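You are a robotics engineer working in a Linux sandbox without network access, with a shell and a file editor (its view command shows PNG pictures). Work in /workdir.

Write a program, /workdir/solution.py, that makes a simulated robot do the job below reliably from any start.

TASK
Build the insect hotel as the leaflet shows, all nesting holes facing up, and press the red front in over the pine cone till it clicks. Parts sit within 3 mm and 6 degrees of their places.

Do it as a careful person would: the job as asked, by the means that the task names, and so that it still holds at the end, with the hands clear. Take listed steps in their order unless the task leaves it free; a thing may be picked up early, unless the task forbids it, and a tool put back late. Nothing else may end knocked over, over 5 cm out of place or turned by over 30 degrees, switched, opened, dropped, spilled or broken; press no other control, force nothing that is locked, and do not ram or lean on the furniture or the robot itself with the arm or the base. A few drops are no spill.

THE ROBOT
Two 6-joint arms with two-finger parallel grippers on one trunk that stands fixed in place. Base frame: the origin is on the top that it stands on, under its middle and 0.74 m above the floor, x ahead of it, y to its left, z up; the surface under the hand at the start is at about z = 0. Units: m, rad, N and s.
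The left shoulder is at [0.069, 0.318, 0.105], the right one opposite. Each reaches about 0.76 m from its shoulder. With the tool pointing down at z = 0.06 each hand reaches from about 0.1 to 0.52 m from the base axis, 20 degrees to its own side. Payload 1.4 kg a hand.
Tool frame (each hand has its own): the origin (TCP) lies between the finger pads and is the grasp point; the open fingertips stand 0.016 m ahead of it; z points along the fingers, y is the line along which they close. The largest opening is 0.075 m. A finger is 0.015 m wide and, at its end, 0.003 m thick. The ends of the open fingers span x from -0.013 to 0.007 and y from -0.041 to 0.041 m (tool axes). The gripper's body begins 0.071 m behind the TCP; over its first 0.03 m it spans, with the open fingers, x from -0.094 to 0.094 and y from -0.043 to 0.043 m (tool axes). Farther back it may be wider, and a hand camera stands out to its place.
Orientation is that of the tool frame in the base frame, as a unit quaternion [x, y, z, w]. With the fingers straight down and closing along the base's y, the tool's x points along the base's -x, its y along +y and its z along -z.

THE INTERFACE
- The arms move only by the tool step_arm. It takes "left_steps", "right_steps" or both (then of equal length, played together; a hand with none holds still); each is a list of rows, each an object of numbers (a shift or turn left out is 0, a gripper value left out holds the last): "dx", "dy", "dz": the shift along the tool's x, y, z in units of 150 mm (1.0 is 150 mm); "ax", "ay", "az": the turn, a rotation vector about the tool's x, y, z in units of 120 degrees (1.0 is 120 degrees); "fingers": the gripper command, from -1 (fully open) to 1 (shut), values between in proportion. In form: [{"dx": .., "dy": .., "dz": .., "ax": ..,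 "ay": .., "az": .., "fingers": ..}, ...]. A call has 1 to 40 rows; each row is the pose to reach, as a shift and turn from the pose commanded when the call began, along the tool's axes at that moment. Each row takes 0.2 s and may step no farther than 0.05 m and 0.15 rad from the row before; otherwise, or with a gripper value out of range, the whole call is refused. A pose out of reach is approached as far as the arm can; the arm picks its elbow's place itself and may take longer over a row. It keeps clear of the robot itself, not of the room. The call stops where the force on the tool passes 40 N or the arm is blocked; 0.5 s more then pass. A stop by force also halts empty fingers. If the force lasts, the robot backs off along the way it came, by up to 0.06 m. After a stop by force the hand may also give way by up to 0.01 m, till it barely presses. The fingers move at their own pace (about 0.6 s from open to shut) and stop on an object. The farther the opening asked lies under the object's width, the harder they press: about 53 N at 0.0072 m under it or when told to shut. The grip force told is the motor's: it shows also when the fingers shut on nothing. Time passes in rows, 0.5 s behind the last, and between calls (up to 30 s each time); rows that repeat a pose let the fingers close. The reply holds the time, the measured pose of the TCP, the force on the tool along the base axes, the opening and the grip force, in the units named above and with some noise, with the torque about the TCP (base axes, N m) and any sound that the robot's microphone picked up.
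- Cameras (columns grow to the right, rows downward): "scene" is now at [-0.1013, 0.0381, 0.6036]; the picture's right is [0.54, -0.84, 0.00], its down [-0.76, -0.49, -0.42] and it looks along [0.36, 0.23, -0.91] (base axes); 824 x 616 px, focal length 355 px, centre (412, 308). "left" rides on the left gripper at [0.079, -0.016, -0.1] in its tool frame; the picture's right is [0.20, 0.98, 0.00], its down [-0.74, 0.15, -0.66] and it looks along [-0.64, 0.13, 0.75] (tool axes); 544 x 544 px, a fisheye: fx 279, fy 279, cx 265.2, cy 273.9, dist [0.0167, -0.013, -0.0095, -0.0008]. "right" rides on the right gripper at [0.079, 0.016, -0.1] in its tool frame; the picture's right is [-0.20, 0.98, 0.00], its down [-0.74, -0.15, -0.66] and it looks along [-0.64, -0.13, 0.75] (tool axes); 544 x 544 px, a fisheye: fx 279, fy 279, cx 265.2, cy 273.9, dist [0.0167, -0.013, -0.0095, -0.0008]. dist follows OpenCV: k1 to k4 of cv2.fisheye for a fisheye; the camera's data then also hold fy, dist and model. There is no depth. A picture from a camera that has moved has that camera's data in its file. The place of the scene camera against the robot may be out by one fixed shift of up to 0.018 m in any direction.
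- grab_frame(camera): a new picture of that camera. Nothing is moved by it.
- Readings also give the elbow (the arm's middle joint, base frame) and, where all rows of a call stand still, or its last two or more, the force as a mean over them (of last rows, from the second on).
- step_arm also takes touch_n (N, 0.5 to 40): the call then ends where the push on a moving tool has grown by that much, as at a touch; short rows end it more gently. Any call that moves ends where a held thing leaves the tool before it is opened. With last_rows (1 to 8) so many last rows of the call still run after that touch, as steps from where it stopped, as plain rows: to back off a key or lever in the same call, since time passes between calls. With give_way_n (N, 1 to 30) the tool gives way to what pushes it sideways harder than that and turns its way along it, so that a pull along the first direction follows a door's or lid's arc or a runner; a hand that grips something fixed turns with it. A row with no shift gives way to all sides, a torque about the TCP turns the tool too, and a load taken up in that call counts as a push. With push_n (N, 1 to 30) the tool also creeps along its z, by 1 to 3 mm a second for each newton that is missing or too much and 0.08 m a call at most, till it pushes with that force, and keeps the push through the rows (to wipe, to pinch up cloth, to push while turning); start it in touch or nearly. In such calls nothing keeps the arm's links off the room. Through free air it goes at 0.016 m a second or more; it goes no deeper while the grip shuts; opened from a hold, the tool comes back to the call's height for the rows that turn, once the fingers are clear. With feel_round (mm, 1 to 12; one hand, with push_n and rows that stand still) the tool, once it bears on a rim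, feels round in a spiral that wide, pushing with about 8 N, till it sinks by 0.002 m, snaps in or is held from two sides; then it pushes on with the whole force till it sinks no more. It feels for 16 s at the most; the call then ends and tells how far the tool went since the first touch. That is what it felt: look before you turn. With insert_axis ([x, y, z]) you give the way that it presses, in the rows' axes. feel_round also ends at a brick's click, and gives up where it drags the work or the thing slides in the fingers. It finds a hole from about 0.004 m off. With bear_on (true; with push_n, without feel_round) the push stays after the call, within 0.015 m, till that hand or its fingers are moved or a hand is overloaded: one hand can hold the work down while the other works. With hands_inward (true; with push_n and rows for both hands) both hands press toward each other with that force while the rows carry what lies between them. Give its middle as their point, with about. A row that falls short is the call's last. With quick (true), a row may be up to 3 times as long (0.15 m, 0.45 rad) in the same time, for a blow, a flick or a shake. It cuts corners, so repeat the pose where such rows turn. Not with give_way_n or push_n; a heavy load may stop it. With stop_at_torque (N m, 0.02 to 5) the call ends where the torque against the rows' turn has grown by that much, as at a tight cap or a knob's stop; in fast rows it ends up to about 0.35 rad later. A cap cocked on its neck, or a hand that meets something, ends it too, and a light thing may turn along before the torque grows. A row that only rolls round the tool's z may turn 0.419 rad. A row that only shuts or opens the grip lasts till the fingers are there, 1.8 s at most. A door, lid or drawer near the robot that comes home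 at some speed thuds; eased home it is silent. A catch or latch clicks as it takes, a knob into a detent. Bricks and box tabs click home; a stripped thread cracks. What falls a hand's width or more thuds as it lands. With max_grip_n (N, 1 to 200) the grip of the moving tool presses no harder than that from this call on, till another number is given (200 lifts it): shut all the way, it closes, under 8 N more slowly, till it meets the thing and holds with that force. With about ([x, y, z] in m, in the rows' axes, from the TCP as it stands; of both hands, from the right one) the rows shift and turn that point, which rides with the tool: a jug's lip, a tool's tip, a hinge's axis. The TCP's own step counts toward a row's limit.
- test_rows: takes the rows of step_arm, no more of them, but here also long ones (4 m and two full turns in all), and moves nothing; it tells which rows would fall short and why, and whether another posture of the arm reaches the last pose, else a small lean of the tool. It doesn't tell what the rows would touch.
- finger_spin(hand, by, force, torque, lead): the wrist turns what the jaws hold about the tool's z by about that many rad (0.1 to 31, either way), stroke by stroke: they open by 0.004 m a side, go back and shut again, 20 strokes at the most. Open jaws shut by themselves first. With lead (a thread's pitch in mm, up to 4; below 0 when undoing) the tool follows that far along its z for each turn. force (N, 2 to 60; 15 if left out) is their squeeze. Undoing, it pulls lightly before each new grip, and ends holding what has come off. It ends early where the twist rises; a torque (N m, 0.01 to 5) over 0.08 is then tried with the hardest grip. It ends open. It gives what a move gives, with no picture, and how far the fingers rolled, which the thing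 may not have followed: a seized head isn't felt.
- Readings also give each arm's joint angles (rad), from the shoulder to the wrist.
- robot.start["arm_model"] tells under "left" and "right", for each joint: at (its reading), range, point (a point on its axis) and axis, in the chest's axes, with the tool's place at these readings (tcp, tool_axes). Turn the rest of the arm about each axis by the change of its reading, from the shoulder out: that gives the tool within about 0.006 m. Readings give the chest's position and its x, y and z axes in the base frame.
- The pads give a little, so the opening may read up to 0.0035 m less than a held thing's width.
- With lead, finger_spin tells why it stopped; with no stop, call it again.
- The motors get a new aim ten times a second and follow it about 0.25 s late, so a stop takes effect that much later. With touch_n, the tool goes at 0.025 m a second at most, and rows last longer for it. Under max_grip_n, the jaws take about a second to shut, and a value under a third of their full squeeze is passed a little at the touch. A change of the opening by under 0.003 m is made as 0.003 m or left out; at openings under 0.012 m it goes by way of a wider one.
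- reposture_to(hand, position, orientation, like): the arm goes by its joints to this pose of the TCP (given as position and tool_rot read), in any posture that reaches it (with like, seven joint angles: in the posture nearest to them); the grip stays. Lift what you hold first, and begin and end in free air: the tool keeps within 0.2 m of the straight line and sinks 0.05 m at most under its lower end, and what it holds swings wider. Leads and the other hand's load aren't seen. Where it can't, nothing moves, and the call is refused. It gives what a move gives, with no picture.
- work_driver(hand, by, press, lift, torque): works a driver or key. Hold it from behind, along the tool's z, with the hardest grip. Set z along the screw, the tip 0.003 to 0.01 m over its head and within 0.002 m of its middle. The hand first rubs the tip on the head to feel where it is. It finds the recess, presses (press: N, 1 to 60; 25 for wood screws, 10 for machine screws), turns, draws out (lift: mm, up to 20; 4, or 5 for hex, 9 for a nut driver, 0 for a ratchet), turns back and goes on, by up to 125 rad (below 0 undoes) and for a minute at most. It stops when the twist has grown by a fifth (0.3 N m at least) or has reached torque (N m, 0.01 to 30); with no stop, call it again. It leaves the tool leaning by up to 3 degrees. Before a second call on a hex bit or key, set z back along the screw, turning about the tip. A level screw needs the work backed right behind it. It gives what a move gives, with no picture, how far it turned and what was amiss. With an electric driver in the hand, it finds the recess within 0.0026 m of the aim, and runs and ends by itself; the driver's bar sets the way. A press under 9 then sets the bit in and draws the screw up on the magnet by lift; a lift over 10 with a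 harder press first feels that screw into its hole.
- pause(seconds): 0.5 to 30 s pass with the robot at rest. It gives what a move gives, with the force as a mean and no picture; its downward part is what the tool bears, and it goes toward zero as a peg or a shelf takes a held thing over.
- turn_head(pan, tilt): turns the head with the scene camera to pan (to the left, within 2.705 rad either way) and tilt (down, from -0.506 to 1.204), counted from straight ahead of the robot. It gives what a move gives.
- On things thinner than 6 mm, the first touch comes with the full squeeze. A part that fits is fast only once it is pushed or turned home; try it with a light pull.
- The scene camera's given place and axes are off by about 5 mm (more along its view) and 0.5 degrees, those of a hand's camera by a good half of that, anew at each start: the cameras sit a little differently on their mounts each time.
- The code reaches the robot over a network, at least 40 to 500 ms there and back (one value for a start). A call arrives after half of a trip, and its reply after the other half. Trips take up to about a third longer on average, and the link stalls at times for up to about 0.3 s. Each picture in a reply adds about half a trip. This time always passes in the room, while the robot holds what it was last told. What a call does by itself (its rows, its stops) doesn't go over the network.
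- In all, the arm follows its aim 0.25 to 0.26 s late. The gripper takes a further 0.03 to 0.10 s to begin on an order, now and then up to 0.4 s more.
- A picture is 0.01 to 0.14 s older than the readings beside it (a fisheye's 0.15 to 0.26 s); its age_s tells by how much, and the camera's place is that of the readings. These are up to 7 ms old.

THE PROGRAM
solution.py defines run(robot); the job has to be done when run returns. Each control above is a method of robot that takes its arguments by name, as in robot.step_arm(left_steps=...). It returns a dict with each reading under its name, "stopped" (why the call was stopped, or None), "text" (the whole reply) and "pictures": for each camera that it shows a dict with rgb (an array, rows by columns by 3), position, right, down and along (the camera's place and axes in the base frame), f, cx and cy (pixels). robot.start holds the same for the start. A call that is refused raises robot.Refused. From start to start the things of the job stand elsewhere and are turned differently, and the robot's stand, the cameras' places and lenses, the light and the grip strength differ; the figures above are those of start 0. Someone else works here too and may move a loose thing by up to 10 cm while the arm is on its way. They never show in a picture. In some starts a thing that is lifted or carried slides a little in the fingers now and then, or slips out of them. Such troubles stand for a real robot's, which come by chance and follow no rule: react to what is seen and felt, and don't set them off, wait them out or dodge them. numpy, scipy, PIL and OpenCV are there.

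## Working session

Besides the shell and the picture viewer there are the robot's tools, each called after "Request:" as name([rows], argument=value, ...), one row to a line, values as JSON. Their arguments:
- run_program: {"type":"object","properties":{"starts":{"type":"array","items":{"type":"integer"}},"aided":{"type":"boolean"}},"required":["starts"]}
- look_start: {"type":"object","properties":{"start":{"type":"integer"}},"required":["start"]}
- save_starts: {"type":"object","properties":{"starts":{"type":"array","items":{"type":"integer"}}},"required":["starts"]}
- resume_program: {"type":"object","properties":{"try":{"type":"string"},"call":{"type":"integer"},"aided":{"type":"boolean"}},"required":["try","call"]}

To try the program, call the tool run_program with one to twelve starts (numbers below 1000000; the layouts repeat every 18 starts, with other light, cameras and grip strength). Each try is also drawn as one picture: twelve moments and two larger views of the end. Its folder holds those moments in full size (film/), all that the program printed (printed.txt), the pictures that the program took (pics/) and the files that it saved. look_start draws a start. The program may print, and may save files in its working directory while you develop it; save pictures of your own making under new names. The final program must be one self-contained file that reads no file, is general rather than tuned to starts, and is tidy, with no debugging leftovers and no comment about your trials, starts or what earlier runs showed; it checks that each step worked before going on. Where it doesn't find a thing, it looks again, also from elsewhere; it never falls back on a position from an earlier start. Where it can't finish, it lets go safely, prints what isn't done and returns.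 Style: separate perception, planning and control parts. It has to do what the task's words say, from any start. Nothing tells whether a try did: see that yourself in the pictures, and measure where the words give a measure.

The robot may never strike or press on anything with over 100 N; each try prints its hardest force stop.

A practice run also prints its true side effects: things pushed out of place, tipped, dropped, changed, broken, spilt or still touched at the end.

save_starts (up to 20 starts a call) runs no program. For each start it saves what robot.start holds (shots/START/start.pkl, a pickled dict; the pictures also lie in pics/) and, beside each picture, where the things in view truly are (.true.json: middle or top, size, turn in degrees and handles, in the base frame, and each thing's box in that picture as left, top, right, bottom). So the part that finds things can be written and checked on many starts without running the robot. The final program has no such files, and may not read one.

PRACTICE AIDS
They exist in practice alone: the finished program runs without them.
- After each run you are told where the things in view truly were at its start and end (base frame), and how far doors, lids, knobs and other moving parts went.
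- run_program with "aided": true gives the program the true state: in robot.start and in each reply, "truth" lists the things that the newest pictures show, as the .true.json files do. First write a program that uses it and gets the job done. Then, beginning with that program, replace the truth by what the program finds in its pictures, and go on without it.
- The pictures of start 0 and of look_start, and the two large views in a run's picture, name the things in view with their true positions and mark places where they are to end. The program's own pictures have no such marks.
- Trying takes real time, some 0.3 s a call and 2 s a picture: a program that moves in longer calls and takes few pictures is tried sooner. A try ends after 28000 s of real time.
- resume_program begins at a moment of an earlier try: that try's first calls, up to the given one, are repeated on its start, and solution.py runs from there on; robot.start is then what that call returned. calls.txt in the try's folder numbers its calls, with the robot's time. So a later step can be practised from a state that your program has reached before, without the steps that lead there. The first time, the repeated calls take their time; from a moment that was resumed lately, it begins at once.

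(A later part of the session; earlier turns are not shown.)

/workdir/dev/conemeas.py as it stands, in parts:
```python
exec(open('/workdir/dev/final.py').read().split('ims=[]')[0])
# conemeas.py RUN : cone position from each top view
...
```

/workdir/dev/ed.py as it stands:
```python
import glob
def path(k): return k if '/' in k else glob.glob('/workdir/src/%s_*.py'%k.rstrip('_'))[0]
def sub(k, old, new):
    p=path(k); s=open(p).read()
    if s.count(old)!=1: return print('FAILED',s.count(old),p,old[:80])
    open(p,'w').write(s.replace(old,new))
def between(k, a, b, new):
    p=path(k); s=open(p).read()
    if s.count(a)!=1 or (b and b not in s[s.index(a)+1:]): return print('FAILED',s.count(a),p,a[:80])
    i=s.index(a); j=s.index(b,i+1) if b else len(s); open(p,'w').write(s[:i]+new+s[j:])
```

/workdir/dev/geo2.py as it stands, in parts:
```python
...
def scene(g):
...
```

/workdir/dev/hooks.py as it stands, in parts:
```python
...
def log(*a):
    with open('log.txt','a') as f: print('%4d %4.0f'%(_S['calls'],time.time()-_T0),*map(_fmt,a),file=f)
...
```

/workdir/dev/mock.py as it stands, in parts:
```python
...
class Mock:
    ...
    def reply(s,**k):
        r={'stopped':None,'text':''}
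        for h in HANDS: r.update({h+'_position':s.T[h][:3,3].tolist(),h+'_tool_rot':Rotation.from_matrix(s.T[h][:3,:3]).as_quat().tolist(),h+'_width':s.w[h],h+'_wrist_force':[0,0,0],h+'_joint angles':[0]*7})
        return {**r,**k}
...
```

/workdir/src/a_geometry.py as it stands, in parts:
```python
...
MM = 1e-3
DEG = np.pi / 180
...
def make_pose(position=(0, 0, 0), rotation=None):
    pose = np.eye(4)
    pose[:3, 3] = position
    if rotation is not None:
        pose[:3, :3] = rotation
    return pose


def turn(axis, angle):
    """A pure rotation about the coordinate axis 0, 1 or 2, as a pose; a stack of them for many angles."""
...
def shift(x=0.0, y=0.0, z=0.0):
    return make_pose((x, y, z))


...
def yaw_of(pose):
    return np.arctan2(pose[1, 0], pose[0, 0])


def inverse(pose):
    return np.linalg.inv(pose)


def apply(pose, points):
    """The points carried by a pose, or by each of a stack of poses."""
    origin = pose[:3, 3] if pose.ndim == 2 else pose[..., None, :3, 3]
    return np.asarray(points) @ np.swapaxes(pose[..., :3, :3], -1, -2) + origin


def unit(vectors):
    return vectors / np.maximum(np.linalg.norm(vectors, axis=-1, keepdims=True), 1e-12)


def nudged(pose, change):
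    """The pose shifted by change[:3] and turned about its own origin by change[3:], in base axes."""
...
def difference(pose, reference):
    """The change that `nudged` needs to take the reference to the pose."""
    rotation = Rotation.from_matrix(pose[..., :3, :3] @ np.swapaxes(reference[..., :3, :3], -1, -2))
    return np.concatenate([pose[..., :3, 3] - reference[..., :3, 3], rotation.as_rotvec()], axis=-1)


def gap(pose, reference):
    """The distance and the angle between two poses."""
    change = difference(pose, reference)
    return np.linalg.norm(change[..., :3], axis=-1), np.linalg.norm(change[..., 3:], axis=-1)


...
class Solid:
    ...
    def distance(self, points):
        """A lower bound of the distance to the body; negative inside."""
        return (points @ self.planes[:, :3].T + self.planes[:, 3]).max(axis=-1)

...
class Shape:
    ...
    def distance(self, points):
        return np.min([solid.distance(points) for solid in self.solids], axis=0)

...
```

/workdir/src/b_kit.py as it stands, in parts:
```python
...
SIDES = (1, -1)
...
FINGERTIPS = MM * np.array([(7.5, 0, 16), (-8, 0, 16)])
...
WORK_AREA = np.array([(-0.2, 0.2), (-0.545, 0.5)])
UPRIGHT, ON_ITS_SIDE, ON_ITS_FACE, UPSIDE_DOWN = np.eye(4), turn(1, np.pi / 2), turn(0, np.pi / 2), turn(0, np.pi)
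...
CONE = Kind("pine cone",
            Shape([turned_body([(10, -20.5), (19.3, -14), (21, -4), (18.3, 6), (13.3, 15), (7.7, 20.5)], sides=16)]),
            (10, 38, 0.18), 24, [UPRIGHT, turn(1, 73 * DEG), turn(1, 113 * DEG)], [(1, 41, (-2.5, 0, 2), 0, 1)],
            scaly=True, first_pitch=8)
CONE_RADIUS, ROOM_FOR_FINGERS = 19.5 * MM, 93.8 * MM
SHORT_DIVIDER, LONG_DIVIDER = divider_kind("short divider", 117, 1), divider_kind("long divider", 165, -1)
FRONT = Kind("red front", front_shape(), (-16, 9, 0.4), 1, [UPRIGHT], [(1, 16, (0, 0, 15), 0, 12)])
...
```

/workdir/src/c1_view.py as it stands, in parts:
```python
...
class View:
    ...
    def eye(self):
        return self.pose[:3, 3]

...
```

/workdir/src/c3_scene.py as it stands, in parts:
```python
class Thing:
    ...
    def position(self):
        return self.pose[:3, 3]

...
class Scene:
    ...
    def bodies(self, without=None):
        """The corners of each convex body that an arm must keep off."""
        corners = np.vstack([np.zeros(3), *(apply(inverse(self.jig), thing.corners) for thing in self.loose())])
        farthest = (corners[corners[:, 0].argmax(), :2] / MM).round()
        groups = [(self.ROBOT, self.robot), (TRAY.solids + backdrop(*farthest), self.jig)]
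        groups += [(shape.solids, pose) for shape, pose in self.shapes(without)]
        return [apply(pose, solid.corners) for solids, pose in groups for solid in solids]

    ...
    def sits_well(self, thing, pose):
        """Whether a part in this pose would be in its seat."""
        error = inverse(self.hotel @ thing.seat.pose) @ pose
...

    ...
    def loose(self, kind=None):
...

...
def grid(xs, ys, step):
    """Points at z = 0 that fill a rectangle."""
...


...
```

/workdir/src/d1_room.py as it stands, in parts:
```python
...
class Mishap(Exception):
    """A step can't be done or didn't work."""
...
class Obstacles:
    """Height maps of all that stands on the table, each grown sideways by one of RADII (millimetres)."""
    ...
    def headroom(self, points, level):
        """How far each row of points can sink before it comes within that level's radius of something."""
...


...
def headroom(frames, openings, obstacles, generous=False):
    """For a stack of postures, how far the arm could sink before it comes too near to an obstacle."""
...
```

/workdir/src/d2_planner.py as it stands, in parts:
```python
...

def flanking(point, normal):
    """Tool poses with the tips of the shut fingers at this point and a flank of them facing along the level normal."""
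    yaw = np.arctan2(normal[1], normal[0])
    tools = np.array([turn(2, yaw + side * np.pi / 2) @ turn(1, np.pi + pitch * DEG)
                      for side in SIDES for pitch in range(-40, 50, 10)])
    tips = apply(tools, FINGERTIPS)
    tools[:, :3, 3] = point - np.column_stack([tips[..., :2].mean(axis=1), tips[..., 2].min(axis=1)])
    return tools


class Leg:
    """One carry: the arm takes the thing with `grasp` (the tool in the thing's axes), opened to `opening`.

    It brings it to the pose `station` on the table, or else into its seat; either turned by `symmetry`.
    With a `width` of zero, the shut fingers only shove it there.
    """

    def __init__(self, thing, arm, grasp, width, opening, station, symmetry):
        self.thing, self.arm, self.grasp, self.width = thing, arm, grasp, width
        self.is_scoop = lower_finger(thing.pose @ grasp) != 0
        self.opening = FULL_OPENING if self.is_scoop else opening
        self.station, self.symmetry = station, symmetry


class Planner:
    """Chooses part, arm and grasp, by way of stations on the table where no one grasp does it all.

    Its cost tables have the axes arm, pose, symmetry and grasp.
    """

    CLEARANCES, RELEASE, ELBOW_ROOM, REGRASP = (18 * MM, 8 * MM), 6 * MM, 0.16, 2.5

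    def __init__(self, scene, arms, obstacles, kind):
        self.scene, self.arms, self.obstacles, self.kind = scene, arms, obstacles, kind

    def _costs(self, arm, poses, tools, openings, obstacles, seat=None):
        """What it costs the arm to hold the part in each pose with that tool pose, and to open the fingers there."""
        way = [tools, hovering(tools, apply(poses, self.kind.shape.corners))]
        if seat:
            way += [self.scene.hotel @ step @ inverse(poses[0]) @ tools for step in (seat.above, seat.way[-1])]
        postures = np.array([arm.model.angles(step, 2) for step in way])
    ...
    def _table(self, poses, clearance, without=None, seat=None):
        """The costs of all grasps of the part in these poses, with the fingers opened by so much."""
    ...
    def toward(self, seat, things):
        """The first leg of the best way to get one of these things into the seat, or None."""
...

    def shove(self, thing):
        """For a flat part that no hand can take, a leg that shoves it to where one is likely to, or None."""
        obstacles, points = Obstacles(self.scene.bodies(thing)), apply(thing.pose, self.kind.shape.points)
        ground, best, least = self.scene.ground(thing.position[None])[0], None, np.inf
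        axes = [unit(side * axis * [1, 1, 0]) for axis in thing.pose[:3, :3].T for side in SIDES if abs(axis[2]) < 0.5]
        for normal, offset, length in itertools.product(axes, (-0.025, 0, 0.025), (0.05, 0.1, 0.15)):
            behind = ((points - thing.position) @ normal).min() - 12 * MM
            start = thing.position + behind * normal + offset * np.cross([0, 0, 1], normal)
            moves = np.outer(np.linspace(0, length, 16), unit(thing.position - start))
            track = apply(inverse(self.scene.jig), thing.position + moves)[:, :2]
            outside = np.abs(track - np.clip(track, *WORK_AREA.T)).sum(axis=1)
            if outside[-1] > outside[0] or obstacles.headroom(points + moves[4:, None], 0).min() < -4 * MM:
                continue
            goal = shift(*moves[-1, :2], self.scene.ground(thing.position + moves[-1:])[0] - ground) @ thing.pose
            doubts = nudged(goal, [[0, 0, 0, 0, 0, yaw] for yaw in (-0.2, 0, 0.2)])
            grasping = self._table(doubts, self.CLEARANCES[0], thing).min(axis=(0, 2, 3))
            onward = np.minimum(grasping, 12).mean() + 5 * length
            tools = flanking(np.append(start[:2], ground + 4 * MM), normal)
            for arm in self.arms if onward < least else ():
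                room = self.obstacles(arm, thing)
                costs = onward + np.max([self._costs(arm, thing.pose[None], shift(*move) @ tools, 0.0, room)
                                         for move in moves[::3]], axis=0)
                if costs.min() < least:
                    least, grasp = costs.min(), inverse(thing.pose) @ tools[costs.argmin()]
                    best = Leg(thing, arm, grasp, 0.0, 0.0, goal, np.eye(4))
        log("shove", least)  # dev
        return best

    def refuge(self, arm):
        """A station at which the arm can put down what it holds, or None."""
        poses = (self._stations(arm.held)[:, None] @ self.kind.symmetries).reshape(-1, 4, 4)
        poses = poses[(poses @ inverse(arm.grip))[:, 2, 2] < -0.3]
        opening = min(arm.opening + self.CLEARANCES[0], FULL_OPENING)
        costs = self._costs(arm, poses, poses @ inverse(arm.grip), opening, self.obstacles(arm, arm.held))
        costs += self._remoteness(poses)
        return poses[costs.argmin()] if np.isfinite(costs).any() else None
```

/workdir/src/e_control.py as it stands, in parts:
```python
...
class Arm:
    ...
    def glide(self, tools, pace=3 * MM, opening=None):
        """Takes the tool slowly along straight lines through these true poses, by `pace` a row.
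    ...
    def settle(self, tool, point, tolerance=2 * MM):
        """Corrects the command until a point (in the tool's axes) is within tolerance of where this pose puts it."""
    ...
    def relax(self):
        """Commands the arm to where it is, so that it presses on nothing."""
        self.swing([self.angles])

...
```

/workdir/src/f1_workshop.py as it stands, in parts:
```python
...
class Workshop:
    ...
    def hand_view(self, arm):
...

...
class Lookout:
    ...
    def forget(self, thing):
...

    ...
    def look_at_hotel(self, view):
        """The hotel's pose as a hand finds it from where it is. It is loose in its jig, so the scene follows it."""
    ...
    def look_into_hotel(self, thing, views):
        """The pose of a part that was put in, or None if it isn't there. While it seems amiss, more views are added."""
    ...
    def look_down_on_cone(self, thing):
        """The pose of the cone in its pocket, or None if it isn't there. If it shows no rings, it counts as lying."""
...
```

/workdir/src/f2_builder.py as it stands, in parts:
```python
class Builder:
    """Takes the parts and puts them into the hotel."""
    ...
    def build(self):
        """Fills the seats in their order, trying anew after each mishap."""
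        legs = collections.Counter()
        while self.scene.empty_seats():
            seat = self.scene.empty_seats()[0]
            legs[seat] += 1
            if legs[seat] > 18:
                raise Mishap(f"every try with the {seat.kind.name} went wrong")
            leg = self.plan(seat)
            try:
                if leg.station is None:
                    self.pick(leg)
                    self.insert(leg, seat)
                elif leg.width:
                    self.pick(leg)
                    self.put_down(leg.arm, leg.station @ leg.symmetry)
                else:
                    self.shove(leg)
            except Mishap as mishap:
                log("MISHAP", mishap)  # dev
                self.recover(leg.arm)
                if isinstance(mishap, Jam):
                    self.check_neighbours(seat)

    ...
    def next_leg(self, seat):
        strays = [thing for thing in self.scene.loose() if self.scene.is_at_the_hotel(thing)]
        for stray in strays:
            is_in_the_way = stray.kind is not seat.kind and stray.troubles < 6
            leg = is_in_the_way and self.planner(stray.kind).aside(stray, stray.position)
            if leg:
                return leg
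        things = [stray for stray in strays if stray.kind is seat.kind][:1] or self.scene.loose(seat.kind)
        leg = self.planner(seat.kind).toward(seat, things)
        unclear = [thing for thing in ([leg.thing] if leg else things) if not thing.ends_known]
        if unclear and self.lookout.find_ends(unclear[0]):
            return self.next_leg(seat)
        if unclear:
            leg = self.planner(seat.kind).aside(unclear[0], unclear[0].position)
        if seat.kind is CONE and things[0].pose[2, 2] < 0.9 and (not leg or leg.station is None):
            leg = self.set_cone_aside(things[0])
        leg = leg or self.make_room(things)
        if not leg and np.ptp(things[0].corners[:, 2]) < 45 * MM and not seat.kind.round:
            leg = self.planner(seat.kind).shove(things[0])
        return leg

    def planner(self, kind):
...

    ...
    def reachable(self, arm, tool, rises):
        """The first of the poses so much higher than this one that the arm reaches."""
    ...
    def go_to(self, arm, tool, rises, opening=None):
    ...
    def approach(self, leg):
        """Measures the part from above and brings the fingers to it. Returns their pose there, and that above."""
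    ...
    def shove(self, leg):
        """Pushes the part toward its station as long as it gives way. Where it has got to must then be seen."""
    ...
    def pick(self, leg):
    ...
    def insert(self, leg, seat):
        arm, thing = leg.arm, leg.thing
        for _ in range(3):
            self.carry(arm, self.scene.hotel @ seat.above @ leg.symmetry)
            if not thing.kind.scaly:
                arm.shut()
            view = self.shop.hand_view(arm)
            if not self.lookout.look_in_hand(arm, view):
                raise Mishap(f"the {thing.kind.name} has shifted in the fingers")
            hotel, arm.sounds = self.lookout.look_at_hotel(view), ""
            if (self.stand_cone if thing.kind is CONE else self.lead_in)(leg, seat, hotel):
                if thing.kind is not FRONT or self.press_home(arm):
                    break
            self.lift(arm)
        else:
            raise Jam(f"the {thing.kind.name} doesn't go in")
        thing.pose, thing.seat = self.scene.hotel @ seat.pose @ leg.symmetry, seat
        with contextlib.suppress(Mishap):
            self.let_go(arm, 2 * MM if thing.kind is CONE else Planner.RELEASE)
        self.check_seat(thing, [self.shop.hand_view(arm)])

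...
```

```bash
cd /workdir; cp -r src bak/src_before_drag; cat > /tmp/e.py <<'EOF'
import sys; sys.path.insert(0,'/workdir/dev')
from ed import *
between('d2','def flanking(point, normal):','class Leg:','''def flanking(point, normal):
    """Tool poses with the tips of the shut fingers at this point and a flank of them leaning along the level normal."""
    leaning = make_pose(point) @ turn(2, np.arctan2(normal[1], normal[0])) @ turn(1, 10 * DEG)
    return np.array([leaning @ turn(2, side * np.pi / 2) @ turn(1, np.pi + pitch * DEG)
                     @ shift(*-FINGERTIPS.mean(axis=0)) for side in SIDES for pitch in range(-40, 50, 10)])


def resting_on(thing, opening):
    """The grasps that set both tips of the opened fingers on the top of a flat part."""
    shape, axes = thing.kind.shape, np.vstack([np.eye(3), -np.eye(3)])
    up = axes[np.argmax(axes @ thing.pose[2, :3])]
    top = up * np.max(shape.corners @ up)
    return np.array([make_pose(top, np.column_stack([np.cross(up, closing), closing, -up]))
                     @ turn(1, pitch * DEG) @ shift(*-FINGERTIPS[int(pitch > 0)])
                     for closing in axes[axes @ up == 0] for pitch in range(-35, 45, 10)
                     if shape.distance(top + np.outer(SIDES, closing) * opening / 2).max() < 2 * MM])


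def sliding(start, end):
    """Evenly spaced poses from one pose to another."""
    return nudged(start, np.outer(np.linspace(0, 1, 9), difference(end, start)))


''')
sub('d2','With a `width` of zero, the shut fingers only shove it there.','With a `width` of zero, the fingertips only slide it there.')
sub('d2','''    CLEARANCES, RELEASE, ELBOW_ROOM, REGRASP = (18 * MM, 8 * MM), 6 * MM, 0.16, 2.5
''','''    CLEARANCES, RELEASE, ELBOW_ROOM, REGRASP = (18 * MM, 8 * MM), 6 * MM, 0.16, 2.5
    DRAG_OPENING = 30 * MM
''')
between('d2','    def shove(self, thing):','    def refuge(self, arm):','''    def _slide_goals(self, thing):
        """Poses on even ground to which the flat part can be slid without meeting anything, and the length of the way."""
        obstacles, points = Obstacles(self.scene.bodies(thing)), self.kind.shape.points
        rest = max(self.kind.rests + [UPSIDE_DOWN @ rest for rest in self.kind.rests],
                   key=lambda rest: rest[2, :3] @ thing.pose[2, :3])
        lying = turn(2, yaw_of(thing.pose @ inverse(rest))) @ rest
        lying[:3, 3] = *thing.position[:2], -apply(lying, points)[:, 2].min()
        moves = np.array([(*move[:2], 0, 0, 0, yaw * DEG) for move in grid((-0.2, 0.21), (-0.24, 0.25), 0.04)
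                          for yaw in range(-90, 120, 30)])
        goals = nudged(lying, moves)
        ground = self.scene.ground(apply(goals, points))
        goals[:, 2, 3] += ground.max(axis=1)
        places = apply(inverse(self.scene.jig), goals[:, :3, 3])[:, :2]
        chosen = np.nonzero((np.ptp(ground, axis=1) == 0) & np.all(places == np.clip(places, *WORK_AREA.T), axis=1))[0]
        chosen = [index for index in chosen if obstacles.headroom(
            apply(sliding(thing.pose, nudged(thing.pose, moves[index]))[2:], points), 0).min() > -4 * MM]
        return goals[chosen], np.linalg.norm(moves[chosen] * [1, 1, 0, 0, 0, 0.07], axis=1)

    def drag(self, thing):
        """For a flat part that no hand can take, a leg that slides and turns it to where one can, or None."""
        grasps, (goals, lengths) = resting_on(thing, self.DRAG_OPENING), self._slide_goals(thing)
        if not len(grasps) or not len(goals):
            return None
        doubts = [(0.01 * x, 0.01 * y, 0, 0, 0, 0.12 * x * y) for x in SIDES for y in SIDES]
        likely = np.isfinite(self._table(goals, self.CLEARANCES[0], thing)).any(axis=(0, 2, 3))
        goals, lengths = goals[likely], lengths[likely]
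        grasping = [self._table(nudged(goals, doubt), self.CLEARANCES[0], thing).min(axis=(0, 2, 3)) for doubt in doubts]
        onward, best, least = np.minimum(grasping, 16).mean(axis=0) + 10 * lengths, None, np.inf
        for arm in self.arms:
            obstacles = self.obstacles(arm, thing)
            for index in np.argsort(onward):
                if onward[index] > least:
                    break
                costs = onward[index] + np.max([self._costs(arm, pose[None], pose @ grasps, self.DRAG_OPENING, obstacles)
                                                for pose in sliding(thing.pose, goals[index])[::2]], axis=0)
                if costs.min() < least:
                    least = costs.min()
                    best = Leg(thing, arm, grasps[costs.argmin()], 0.0, self.DRAG_OPENING, goals[index], np.eye(4))
        return best

    def nudge(self, thing, place):
        """A leg in which the shut fingers push the cone in its pocket as near to this place as they can, or None."""
        wanted, best = (place - thing.position) * [1, 1, 0], None
        least = 0.85 * np.linalg.norm(wanted)
        for arm in self.arms:
            obstacles = self.obstacles(arm, thing)
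            for normal in turn(2, np.arange(-50, 60, 10) * DEG)[:, :3, :3] @ unit(wanted):
                move = normal * (wanted @ normal)
                tools = flanking(thing.position - CONE_FLANK * normal + [0, 0, 3 * MM], normal)
                costs = np.max([self._costs(arm, thing.pose[None], shift(*step) @ tools, 0.0, obstacles)
                                for step in (-1.5 * MM * normal, move)], axis=0)
                miss = np.linalg.norm(wanted - move) + 0.15 * MM * costs.min()
                if miss < least:
                    least, grasp = miss, inverse(thing.pose) @ tools[costs.argmin()]
                    best = Leg(thing, arm, grasp, 0.0, 0.0, shift(*move) @ thing.pose, np.eye(4))
        return best

''')
sub('b','CONE_RADIUS, ROOM_FOR_FINGERS = 19.5 * MM, 93.8 * MM','CONE_RADIUS, CONE_FLANK, ROOM_FOR_FINGERS = 19.5 * MM, 20 * MM, 93.8 * MM')
sub('f2','                    self.shove(leg)','                    self.drag(leg)')
sub('f2','self.planner(seat.kind).shove(things[0])','self.planner(seat.kind).drag(things[0])')
EOF
python /tmp/e.py; sed -n '/    def shove/,/    def pick/p' src/f2_builder.py; sed -n '/^def nudged/,/^def /p;/^def difference/,/^def /p;/^def grid/,/^def /p;/^def yaw_of/,/^def /p' src/a_geometry.py; grep -n "^UPRIGHT\|^ON_ITS\|^UPSIDE" src/b_kit.py; sed -n '/^def divider_kind/,/^$/p;/^BLOCK = /,/^BRICK/p' src/b_kit.py; sed -n '/    def check_seat/,/    def check_nei/p' src/f2_builder.py; grep -n "# dev" src/f2_builder.py | cut -c1-150 | head -20
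```

```text
    def shove(self, leg):
        """Pushes the part toward its station as long as it gives way. Where it has got to must then be seen."""
        arm, thing = leg.arm, leg.thing
        start, hover = self.approach(leg)
        way = (leg.station[:3, 3] - thing.position) * [1, 1, 0]
        for share in (0.25, 0.5, 0.75, 1):
            arm.glide([shift(*share * way) @ start], 4 * MM)
            moved = (arm.tool - start)[:3, 3] * [1, 1, 0]
            log("  shoved", moved * 1e3, share * way * 1e3, arm.reply[arm.hand + "_wrist_force"])  # dev
            if np.linalg.norm(moved - share * way) > 15 * MM:
                break
        thing.pose = shift(*moved) @ thing.pose
        self.lookout.forget(thing)
        back = shift(*moved - 8 * MM * unit(way))
        arm.glide([back @ start, self.reachable(arm, back @ hover, (0.02, 0.01, 0))], 6 * MM)

    def pick(self, leg):
def yaw_of(pose):
    return np.arctan2(pose[1, 0], pose[0, 0])


def inverse(pose):
def nudged(pose, change):
    """The pose shifted by change[:3] and turned about its own origin by change[3:], in base axes."""
    change = np.asarray(change, float)
    result = pose + np.zeros((*change.shape[:-1], 4, 4))
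    result[..., :3, :3] = Rotation.from_rotvec(change[..., 3:]).as_matrix() @ pose[..., :3, :3]
    result[..., :3, 3] += change[..., :3]
    return result


def difference(pose, reference):
def difference(pose, reference):
    """The change that `nudged` needs to take the reference to the pose."""
    rotation = Rotation.from_matrix(pose[..., :3, :3] @ np.swapaxes(reference[..., :3, :3], -1, -2))
    return np.concatenate([pose[..., :3, 3] - reference[..., :3, 3], rotation.as_rotvec()], axis=-1)


def gap(pose, reference):
97:UPRIGHT, ON_ITS_SIDE, ON_ITS_FACE, UPSIDE_DOWN = np.eye(4), turn(1, np.pi / 2), turn(0, np.pi / 2), turn(0, np.pi)
def divider_kind(name, length, notch):
    """A divider with its notch in the upper (1) or the lower (-1) half."""
    solids = [box((-length / 2, length / 2), (-4.7, 4.7), (-26 * notch, 0))]
    solids += [box((5 * side, length / 2 * side), (-4.7, 4.7), (0, 26 * notch)) for side in SIDES]
    grips = [(1, 9.4, (x, 0, 10), abs(x) / 60, 1) for x in ((-20, 20, -42, 42) if notch > 0 else (0, -55, 55))]
    grips += [(2, 52, (x * side, 7, 0), x / 20, 2) for x in (20, length / 2 - 14) for side in SIDES]
    return Kind(name, Shape(solids), (24, 48, 0.17), 2, [UPRIGHT, ON_ITS_FACE, ON_ITS_SIDE], grips, squeeze=14)

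BLOCK = Kind("drilled block", block_shape(49, 24, BLOCK_HOLES), (21, 36, 0.27), 2, [UPRIGHT, ON_ITS_SIDE, ON_ITS_FACE],
             [(0, 49, (0, 0, 28), 0, 1), (1, 24, (0, 0, 28), 0, 1)] + [(0, 49, (0, 4, z), 0.3, 2) for z in (22, -22)]
             + [(1, 24, (12 * side, 0, z), 0.4, 1) for side in SIDES for z in (22, -18)] + [(2, 68, (0, 4, 0), 1, 2)],
             marks=[[hole[:3] for hole in BLOCK_HOLES if hole[3] > 2.5], [(x, 0, 34) for x in (-21, -11, 11, 21)]])
BRICK = Kind("nesting brick", block_shape(49, 73, BRICK_HOLES), (10, 23, 0.3), 2, [UPRIGHT, ON_ITS_SIDE, ON_ITS_FACE],
    def check_seat(self, thing, views):
        """Looks whether the part sits in its seat. If it sits badly and can be taken again, it counts as loose."""
        if thing.kind is CONE:
            pose = self.lookout.look_down_on_cone(thing)
        else:
            pose = self.lookout.look_into_hotel(thing, views)
        if pose is None:
            self.lookout.forget(thing)
            raise Mishap(f"the {thing.kind.name} isn't in its place")
        if not self.scene.sits_well(thing, pose) and thing.kind is not FRONT and thing.troubles < 5:
            thing.pose = pose
            if thing.kind is not CONE and self.planner(thing.kind).toward(thing.seat, [thing]):
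                thing.seat = None
                raise Mishap(f"the {thing.kind.name} sits badly")

    def check_neighbours(self, seat):
29:                log("MISHAP", mishap)  # dev
43:                    log("LEG", leg.thing.kind.name, leg.arm.hand, leg.thing.pose, "grasp", leg.thing.pose @ leg.grasp, "to", leg.station)  # dev
45:            log("MISHAP no plan for", kind.name)  # dev
114:        log("at grasp", difference(arm.tool, tool)[:3] * 1e3, true_state(thing))  # dev
128:            log("  shoved", moved * 1e3, share * way * 1e3, arm.reply[arm.hand + "_wrist_force"])  # dev
143:        log("shut", arm.opening * 1e3, leg.width * 1e3, difference(arm.tool, tool) * 1e3)  # dev
208:        log("put down", difference(arm.tool @ arm.grip, pose) * 1e3)  # dev
225:            log("  anew", difference(arm.tool, tool) * 1e3, true_state(thing))  # dev
249:                log("MISHAP in recovery", sys.exc_info()[1])  # dev
320:            log("  reached", (apply(arm.tool, lead) - apply(hotel @ seat.pose @ holding, lead)) * 1e3, (apply(tool, lead) - apply(hotel @ seat.pos
327:        log("  start", (apply(arm.tool, lead) - apply(way[0], lead)) * 1e3, "room", room * 1e3)  # dev
331:        for step in way[1:-1] if STEPWISE(seat) else []:  # dev
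332:            arm.glide([step], 2.5 * MM)  # dev
333:            log("  step", (apply(arm.tool, lead) - apply(hotel @ seat.pose @ holding, lead)) * 1e3, (apply(step, lead) - apply(hotel @ seat.pose @
334:            way = way[-2:]  # dev
358:        log("GAUGE", offset[0, 3] * 1e3, "pinch", (seat.pose @ holding @ PINCH)[:3, 3] * 1e3, arm.reply[arm.hand + "_wrist_force"])  # dev
367:        log("  stood", difference(arm.tool, way[2]) * 1e3, apply(inverse(hotel) @ arm.tool, PINCH[:3, 3]) * 1e3, arm.reply[arm.hand + "_wrist_forc
385:            log("  press", force, difference(arm.kinematics.tool(arm.angles), arm.kinematics.tool(angles)) * 1e3, arm.reply[arm.hand + "_wrist_for
395:        chosen_seats(shop)  # dev
399:            log("MISPLACED", thing.kind.name)  # dev
```

```bash
cd /workdir; grep -n "def drag\|def nudge\|def shove\|def resting_on" src/*.py
cat > /tmp/e.py <<'EOF'
import sys; sys.path.insert(0,'/workdir/dev')
from ed import *
sub('d2','''def resting_on(thing, opening):
    """The grasps that set both tips of the opened fingers on the top of a flat part."""
    shape, axes = thing.kind.shape, np.vstack([np.eye(3), -np.eye(3)])
    up = axes[np.argmax(axes @ thing.pose[2, :3])]
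    top = up * np.max(shape.corners @ up)
''','''def axes_by_height(pose):
    """The six ways along a part's own axes, from the one that points down in this pose to the one that points up."""
    axes = np.vstack([np.eye(3), -np.eye(3)])
    return axes[np.argsort(axes @ pose[2, :3])]


def resting_on(thing, opening):
    """The grasps that set both tips of the opened fingers on the top of a flat part."""
    shape, (_, *level_axes, up) = thing.kind.shape, axes_by_height(thing.pose)
    top = up * np.max(shape.corners @ up)
''')
sub('d2','for closing in axes[axes @ up == 0] for pitch','for closing in level_axes for pitch')
between('d2','        rest = max(self.kind.rests + ','        lying[:3, 3] =','''        lying = nudged(thing.pose, [0, 0, 0, *np.cross(thing.pose[:3, :3] @ axes_by_height(thing.pose)[-1], [0, 0, 1])])
''')
sub('d2','''        lying[:3, 3] = *thing.position[:2], -apply(lying, points)[:, 2].min()
''','''        lying[2, 3] -= apply(lying, points)[:, 2].min()
''')
between('f2','    def shove(self, leg):','    def pick(self, leg):','''    def drag(self, leg):
        """Slides the part toward its station under the fingertips while it follows. Then it has to be found anew."""
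        arm, thing = leg.arm, leg.thing
        self.approach(leg)
        for pose in sliding(thing.pose, leg.station)[::2]:
            arm.glide([shift(z=-7 * MM) @ pose @ leg.grasp], 4 * MM)
            log("  dragged", difference(arm.tool, pose @ leg.grasp) * 1e3, arm.reply[arm.hand + "_wrist_force"])  # dev
            if gap(arm.tool, pose @ leg.grasp)[0] > 30 * MM:
                break
        thing.pose = arm.tool @ inverse(leg.grasp)
        self.lookout.forget(thing)
        arm.relax()
        arm.glide([self.reachable(arm, arm.tool, (0.04, 0.03, 0.02, 0.01))], 6 * MM)

''')
between('f2','        self.check_seat(thing, [self.shop.hand_view(arm)])','    def check_neighbours','''        if thing.kind is CONE:
            self.check_cone(thing)
        else:
            self.check_seat(thing, [self.shop.hand_view(arm)])

    def check_seat(self, thing, views):
        """Looks whether the part sits in its seat. If it sits badly and can be taken again, it counts as loose."""
        pose = self.lookout.look_into_hotel(thing, views)
        if pose is None:
            self.lookout.forget(thing)
            raise Mishap(f"the {thing.kind.name} isn't in its place")
        if not self.scene.sits_well(thing, pose) and thing.kind is not FRONT and thing.troubles < 5:
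            thing.pose = pose
            if self.planner(thing.kind).toward(thing.seat, [thing]):
                thing.seat = None
                raise Mishap(f"the {thing.kind.name} sits badly")

    def check_cone(self, thing):
        """Looks down on the cone in its pocket, and nudges it for as long as it stands off its place."""
        for nudges_left in range(5, -1, -1):
            pose = self.lookout.look_down_on_cone(thing)
            if pose is None:
                self.lookout.forget(thing)
                raise Mishap("the pine cone isn't in its place")
            thing.pose, place = pose, (self.scene.hotel @ thing.seat.pose)[:3, 3]
            is_off = pose[2, 2] > 0.9 and np.linalg.norm(thing.position - place) > 2.2 * MM
            leg = is_off and nudges_left and self.planner(CONE).nudge(thing, place)
            if not leg:
                return
            with contextlib.suppress(Mishap):
                self.nudge(leg)

    def nudge(self, leg):
        """Lets the shut fingers down beside the cone and pushes it to its station."""
        arm, thing = leg.arm, leg.thing
        back = shift(*1.5 * MM * unit(thing.position - leg.station[:3, 3]))
        start, end = back @ thing.pose @ leg.grasp, leg.station @ leg.grasp
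        way = inverse(self.scene.hotel) @ np.array([shift(z=32 * MM) @ start, start, end, back @ end])
        self.go_to(arm, start, (0.055, 0.045), 0.0)
        above, start, end, clear = self.lookout.look_at_hotel(self.shop.hand_view(arm)) @ way
        tips = FINGERTIPS.mean(axis=0)
        arm.glide([above])
        arm.settle(above, tips, MM)
        arm.glide([start])
        log("  beside", (apply(arm.tool, tips) - apply(start, tips)) * 1e3, arm.reply[arm.hand + "_wrist_force"], PROBE(self, arm, thing))  # dev
        if apply(arm.tool, tips)[2] < apply(start, tips)[2] + 6 * MM:
            arm.glide([end], MM)
            arm.settle(end, tips, MM)
            log("  nudged", (apply(arm.tool, tips) - apply(end, tips)) * 1e3, arm.reply[arm.hand + "_wrist_force"], PROBE(self, arm, thing))  # dev
        arm.glide([clear, self.reachable(arm, clear, (0.055, 0.045))])

''')
EOF
python /tmp/e.py; cat dev/hooks.py; sed -n '/^def grid/,/^$/p' src/*.py
```

```text
src/a_geometry.py:72:def nudged(pose, change):
src/d2_planner.py:49:def resting_on(thing, opening):
src/d2_planner.py:222:    def drag(self, thing):
src/d2_planner.py:244:    def nudge(self, thing, place):
src/f2_builder.py:120:    def shove(self, leg):

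import pickle,time,os,traceback,sys
_T0=time.time(); _S=dict(calls=0,views=[],truth={},last=None,n=0)
def _fmt(a):
    if isinstance(a,np.ndarray) and a.shape==(4,4):
        z=a[:3,2]; return '<%.1f %.1f %.1f yaw%.1f lean%.1f,%.1f%s>'%(*(a[:3,3]*1e3),np.degrees(yaw_of(a)),*np.degrees(np.arcsin(np.clip(z[:2],-1,1))),'' if z[2]>.3 else ' LYING' if z[2]>-.3 else ' DOWN')
    if isinstance(a,np.ndarray): return '['+' '.join(('%.1f' if abs(a).max(initial=0)>3.2 else '%.2f')%x for x in a.ravel())+']'
    return '%.3g'%a if isinstance(a,(float,np.floating)) else str(a)
def log(*a):
    with open('log.txt','a') as f: print('%4d %4.0f'%(_S['calls'],time.time()-_T0),*map(_fmt,a),file=f)
def trace_call(arm,n):
    r=arm.reply; x=[f'{k}: {v}' for k,v in r.items() if v and not k.startswith(('left_','right_','left joints','right joints','chest','head','time','text','truth','pictures','stops so far','stopped in'))]
    if x: log('  !',arm.hand,n,*x)
def keep_view(view,cam):
    view.n=_S['n']; _S['n']+=1; view.cam=cam; view.truth=_S['last'].get('truth'); view.call=_S['calls']; _S['views'].append(view); flush_views(18 if view.n<19 else 1)
def flush_views(keep=0):
    os.makedirs('views',exist_ok=True)
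    while len(_S['views'])>keep:
        v=_S['views'].pop(0); d=dict(v.__dict__); d['blockers']=[([s.corners for s in b[0].solids],b[1],b[2]) for b in v.blockers]; d['rgb']=cv2.imencode('.png',v.rgb)[1]; pickle.dump(d,open('views/%03d.pkl'%v.n,'wb'))
class _Rec:
    def __init__(s,r): s.r=r; s.start=r.start; s.Refused=r.Refused
    def __getattr__(s,n):
        def f(**k):
            _S['calls']+=1; r=getattr(s.r,n)(**k); _S['last']=r; return r
        return f
_run=run
def run(robot):
    try: _run(_Rec(robot))
    except BaseException: log(traceback.format_exc()); raise
    finally:
        import resource; flush_views(); log('end cpu',time.process_time(),'MB',resource.getrusage(0).ru_maxrss//1024)
_START=int(os.getcwd().split('start')[-1]) if 'start' in os.getcwd() else 0
_OFF={0:(.35,.25),1:(.4,.2),7:(.4,.2),13:(.4,.2),4:(.4,.1),8:(.4,.1),11:(.4,.1),12:(.4,.1),16:(.4,-.05),10:(.4,-.1),6:(.4,-.2)}.get(_START%18,(.4,0))
PICK={}
def chosen_seats(shop):
    _S['shop']=shop; e=shop.scene.empty_seats; shop.scene.empty_seats=lambda:[s for s in e() if SEATS.index(s) in PICK.get(_START,range(99))]
def true_state(thing):
    T=_S['last'].get('truth') or []; sc=_S['shop'].scene; k=thing.kind
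    H=shift(_OFF[0]-.105,_OFF[1]+.02); mid=(k.shape.corners.min(0)+k.shape.corners.max(0))/2
    p=apply(H@inverse(sc.jig)@thing.pose,mid); c=[t for t in T if t['name']==k.name or k is FRONT and t['name']=='gable front']
    if not c: return ''
    b=min(c,key=lambda t:np.linalg.norm(t['centre']-p)); h=[t for t in T if t['name']=='insect hotel case']
    return 'TRUE-believed %s tilt %s %s'%(_fmt((b['centre']-p)*1e3),b['tilt'],h and (_fmt((h[0]['centre']-H[:3,3])*1e3),h[0].get('turn',h[0].get('yaw'))))
def STEPWISE(seat): return False
def grid(xs, ys, step):
    """Points at z = 0 that fill a rectangle."""
    return np.stack(np.meshgrid(np.arange(*xs, step), np.arange(*ys, step), [0.0]), axis=-1).reshape(-1, 3)
```

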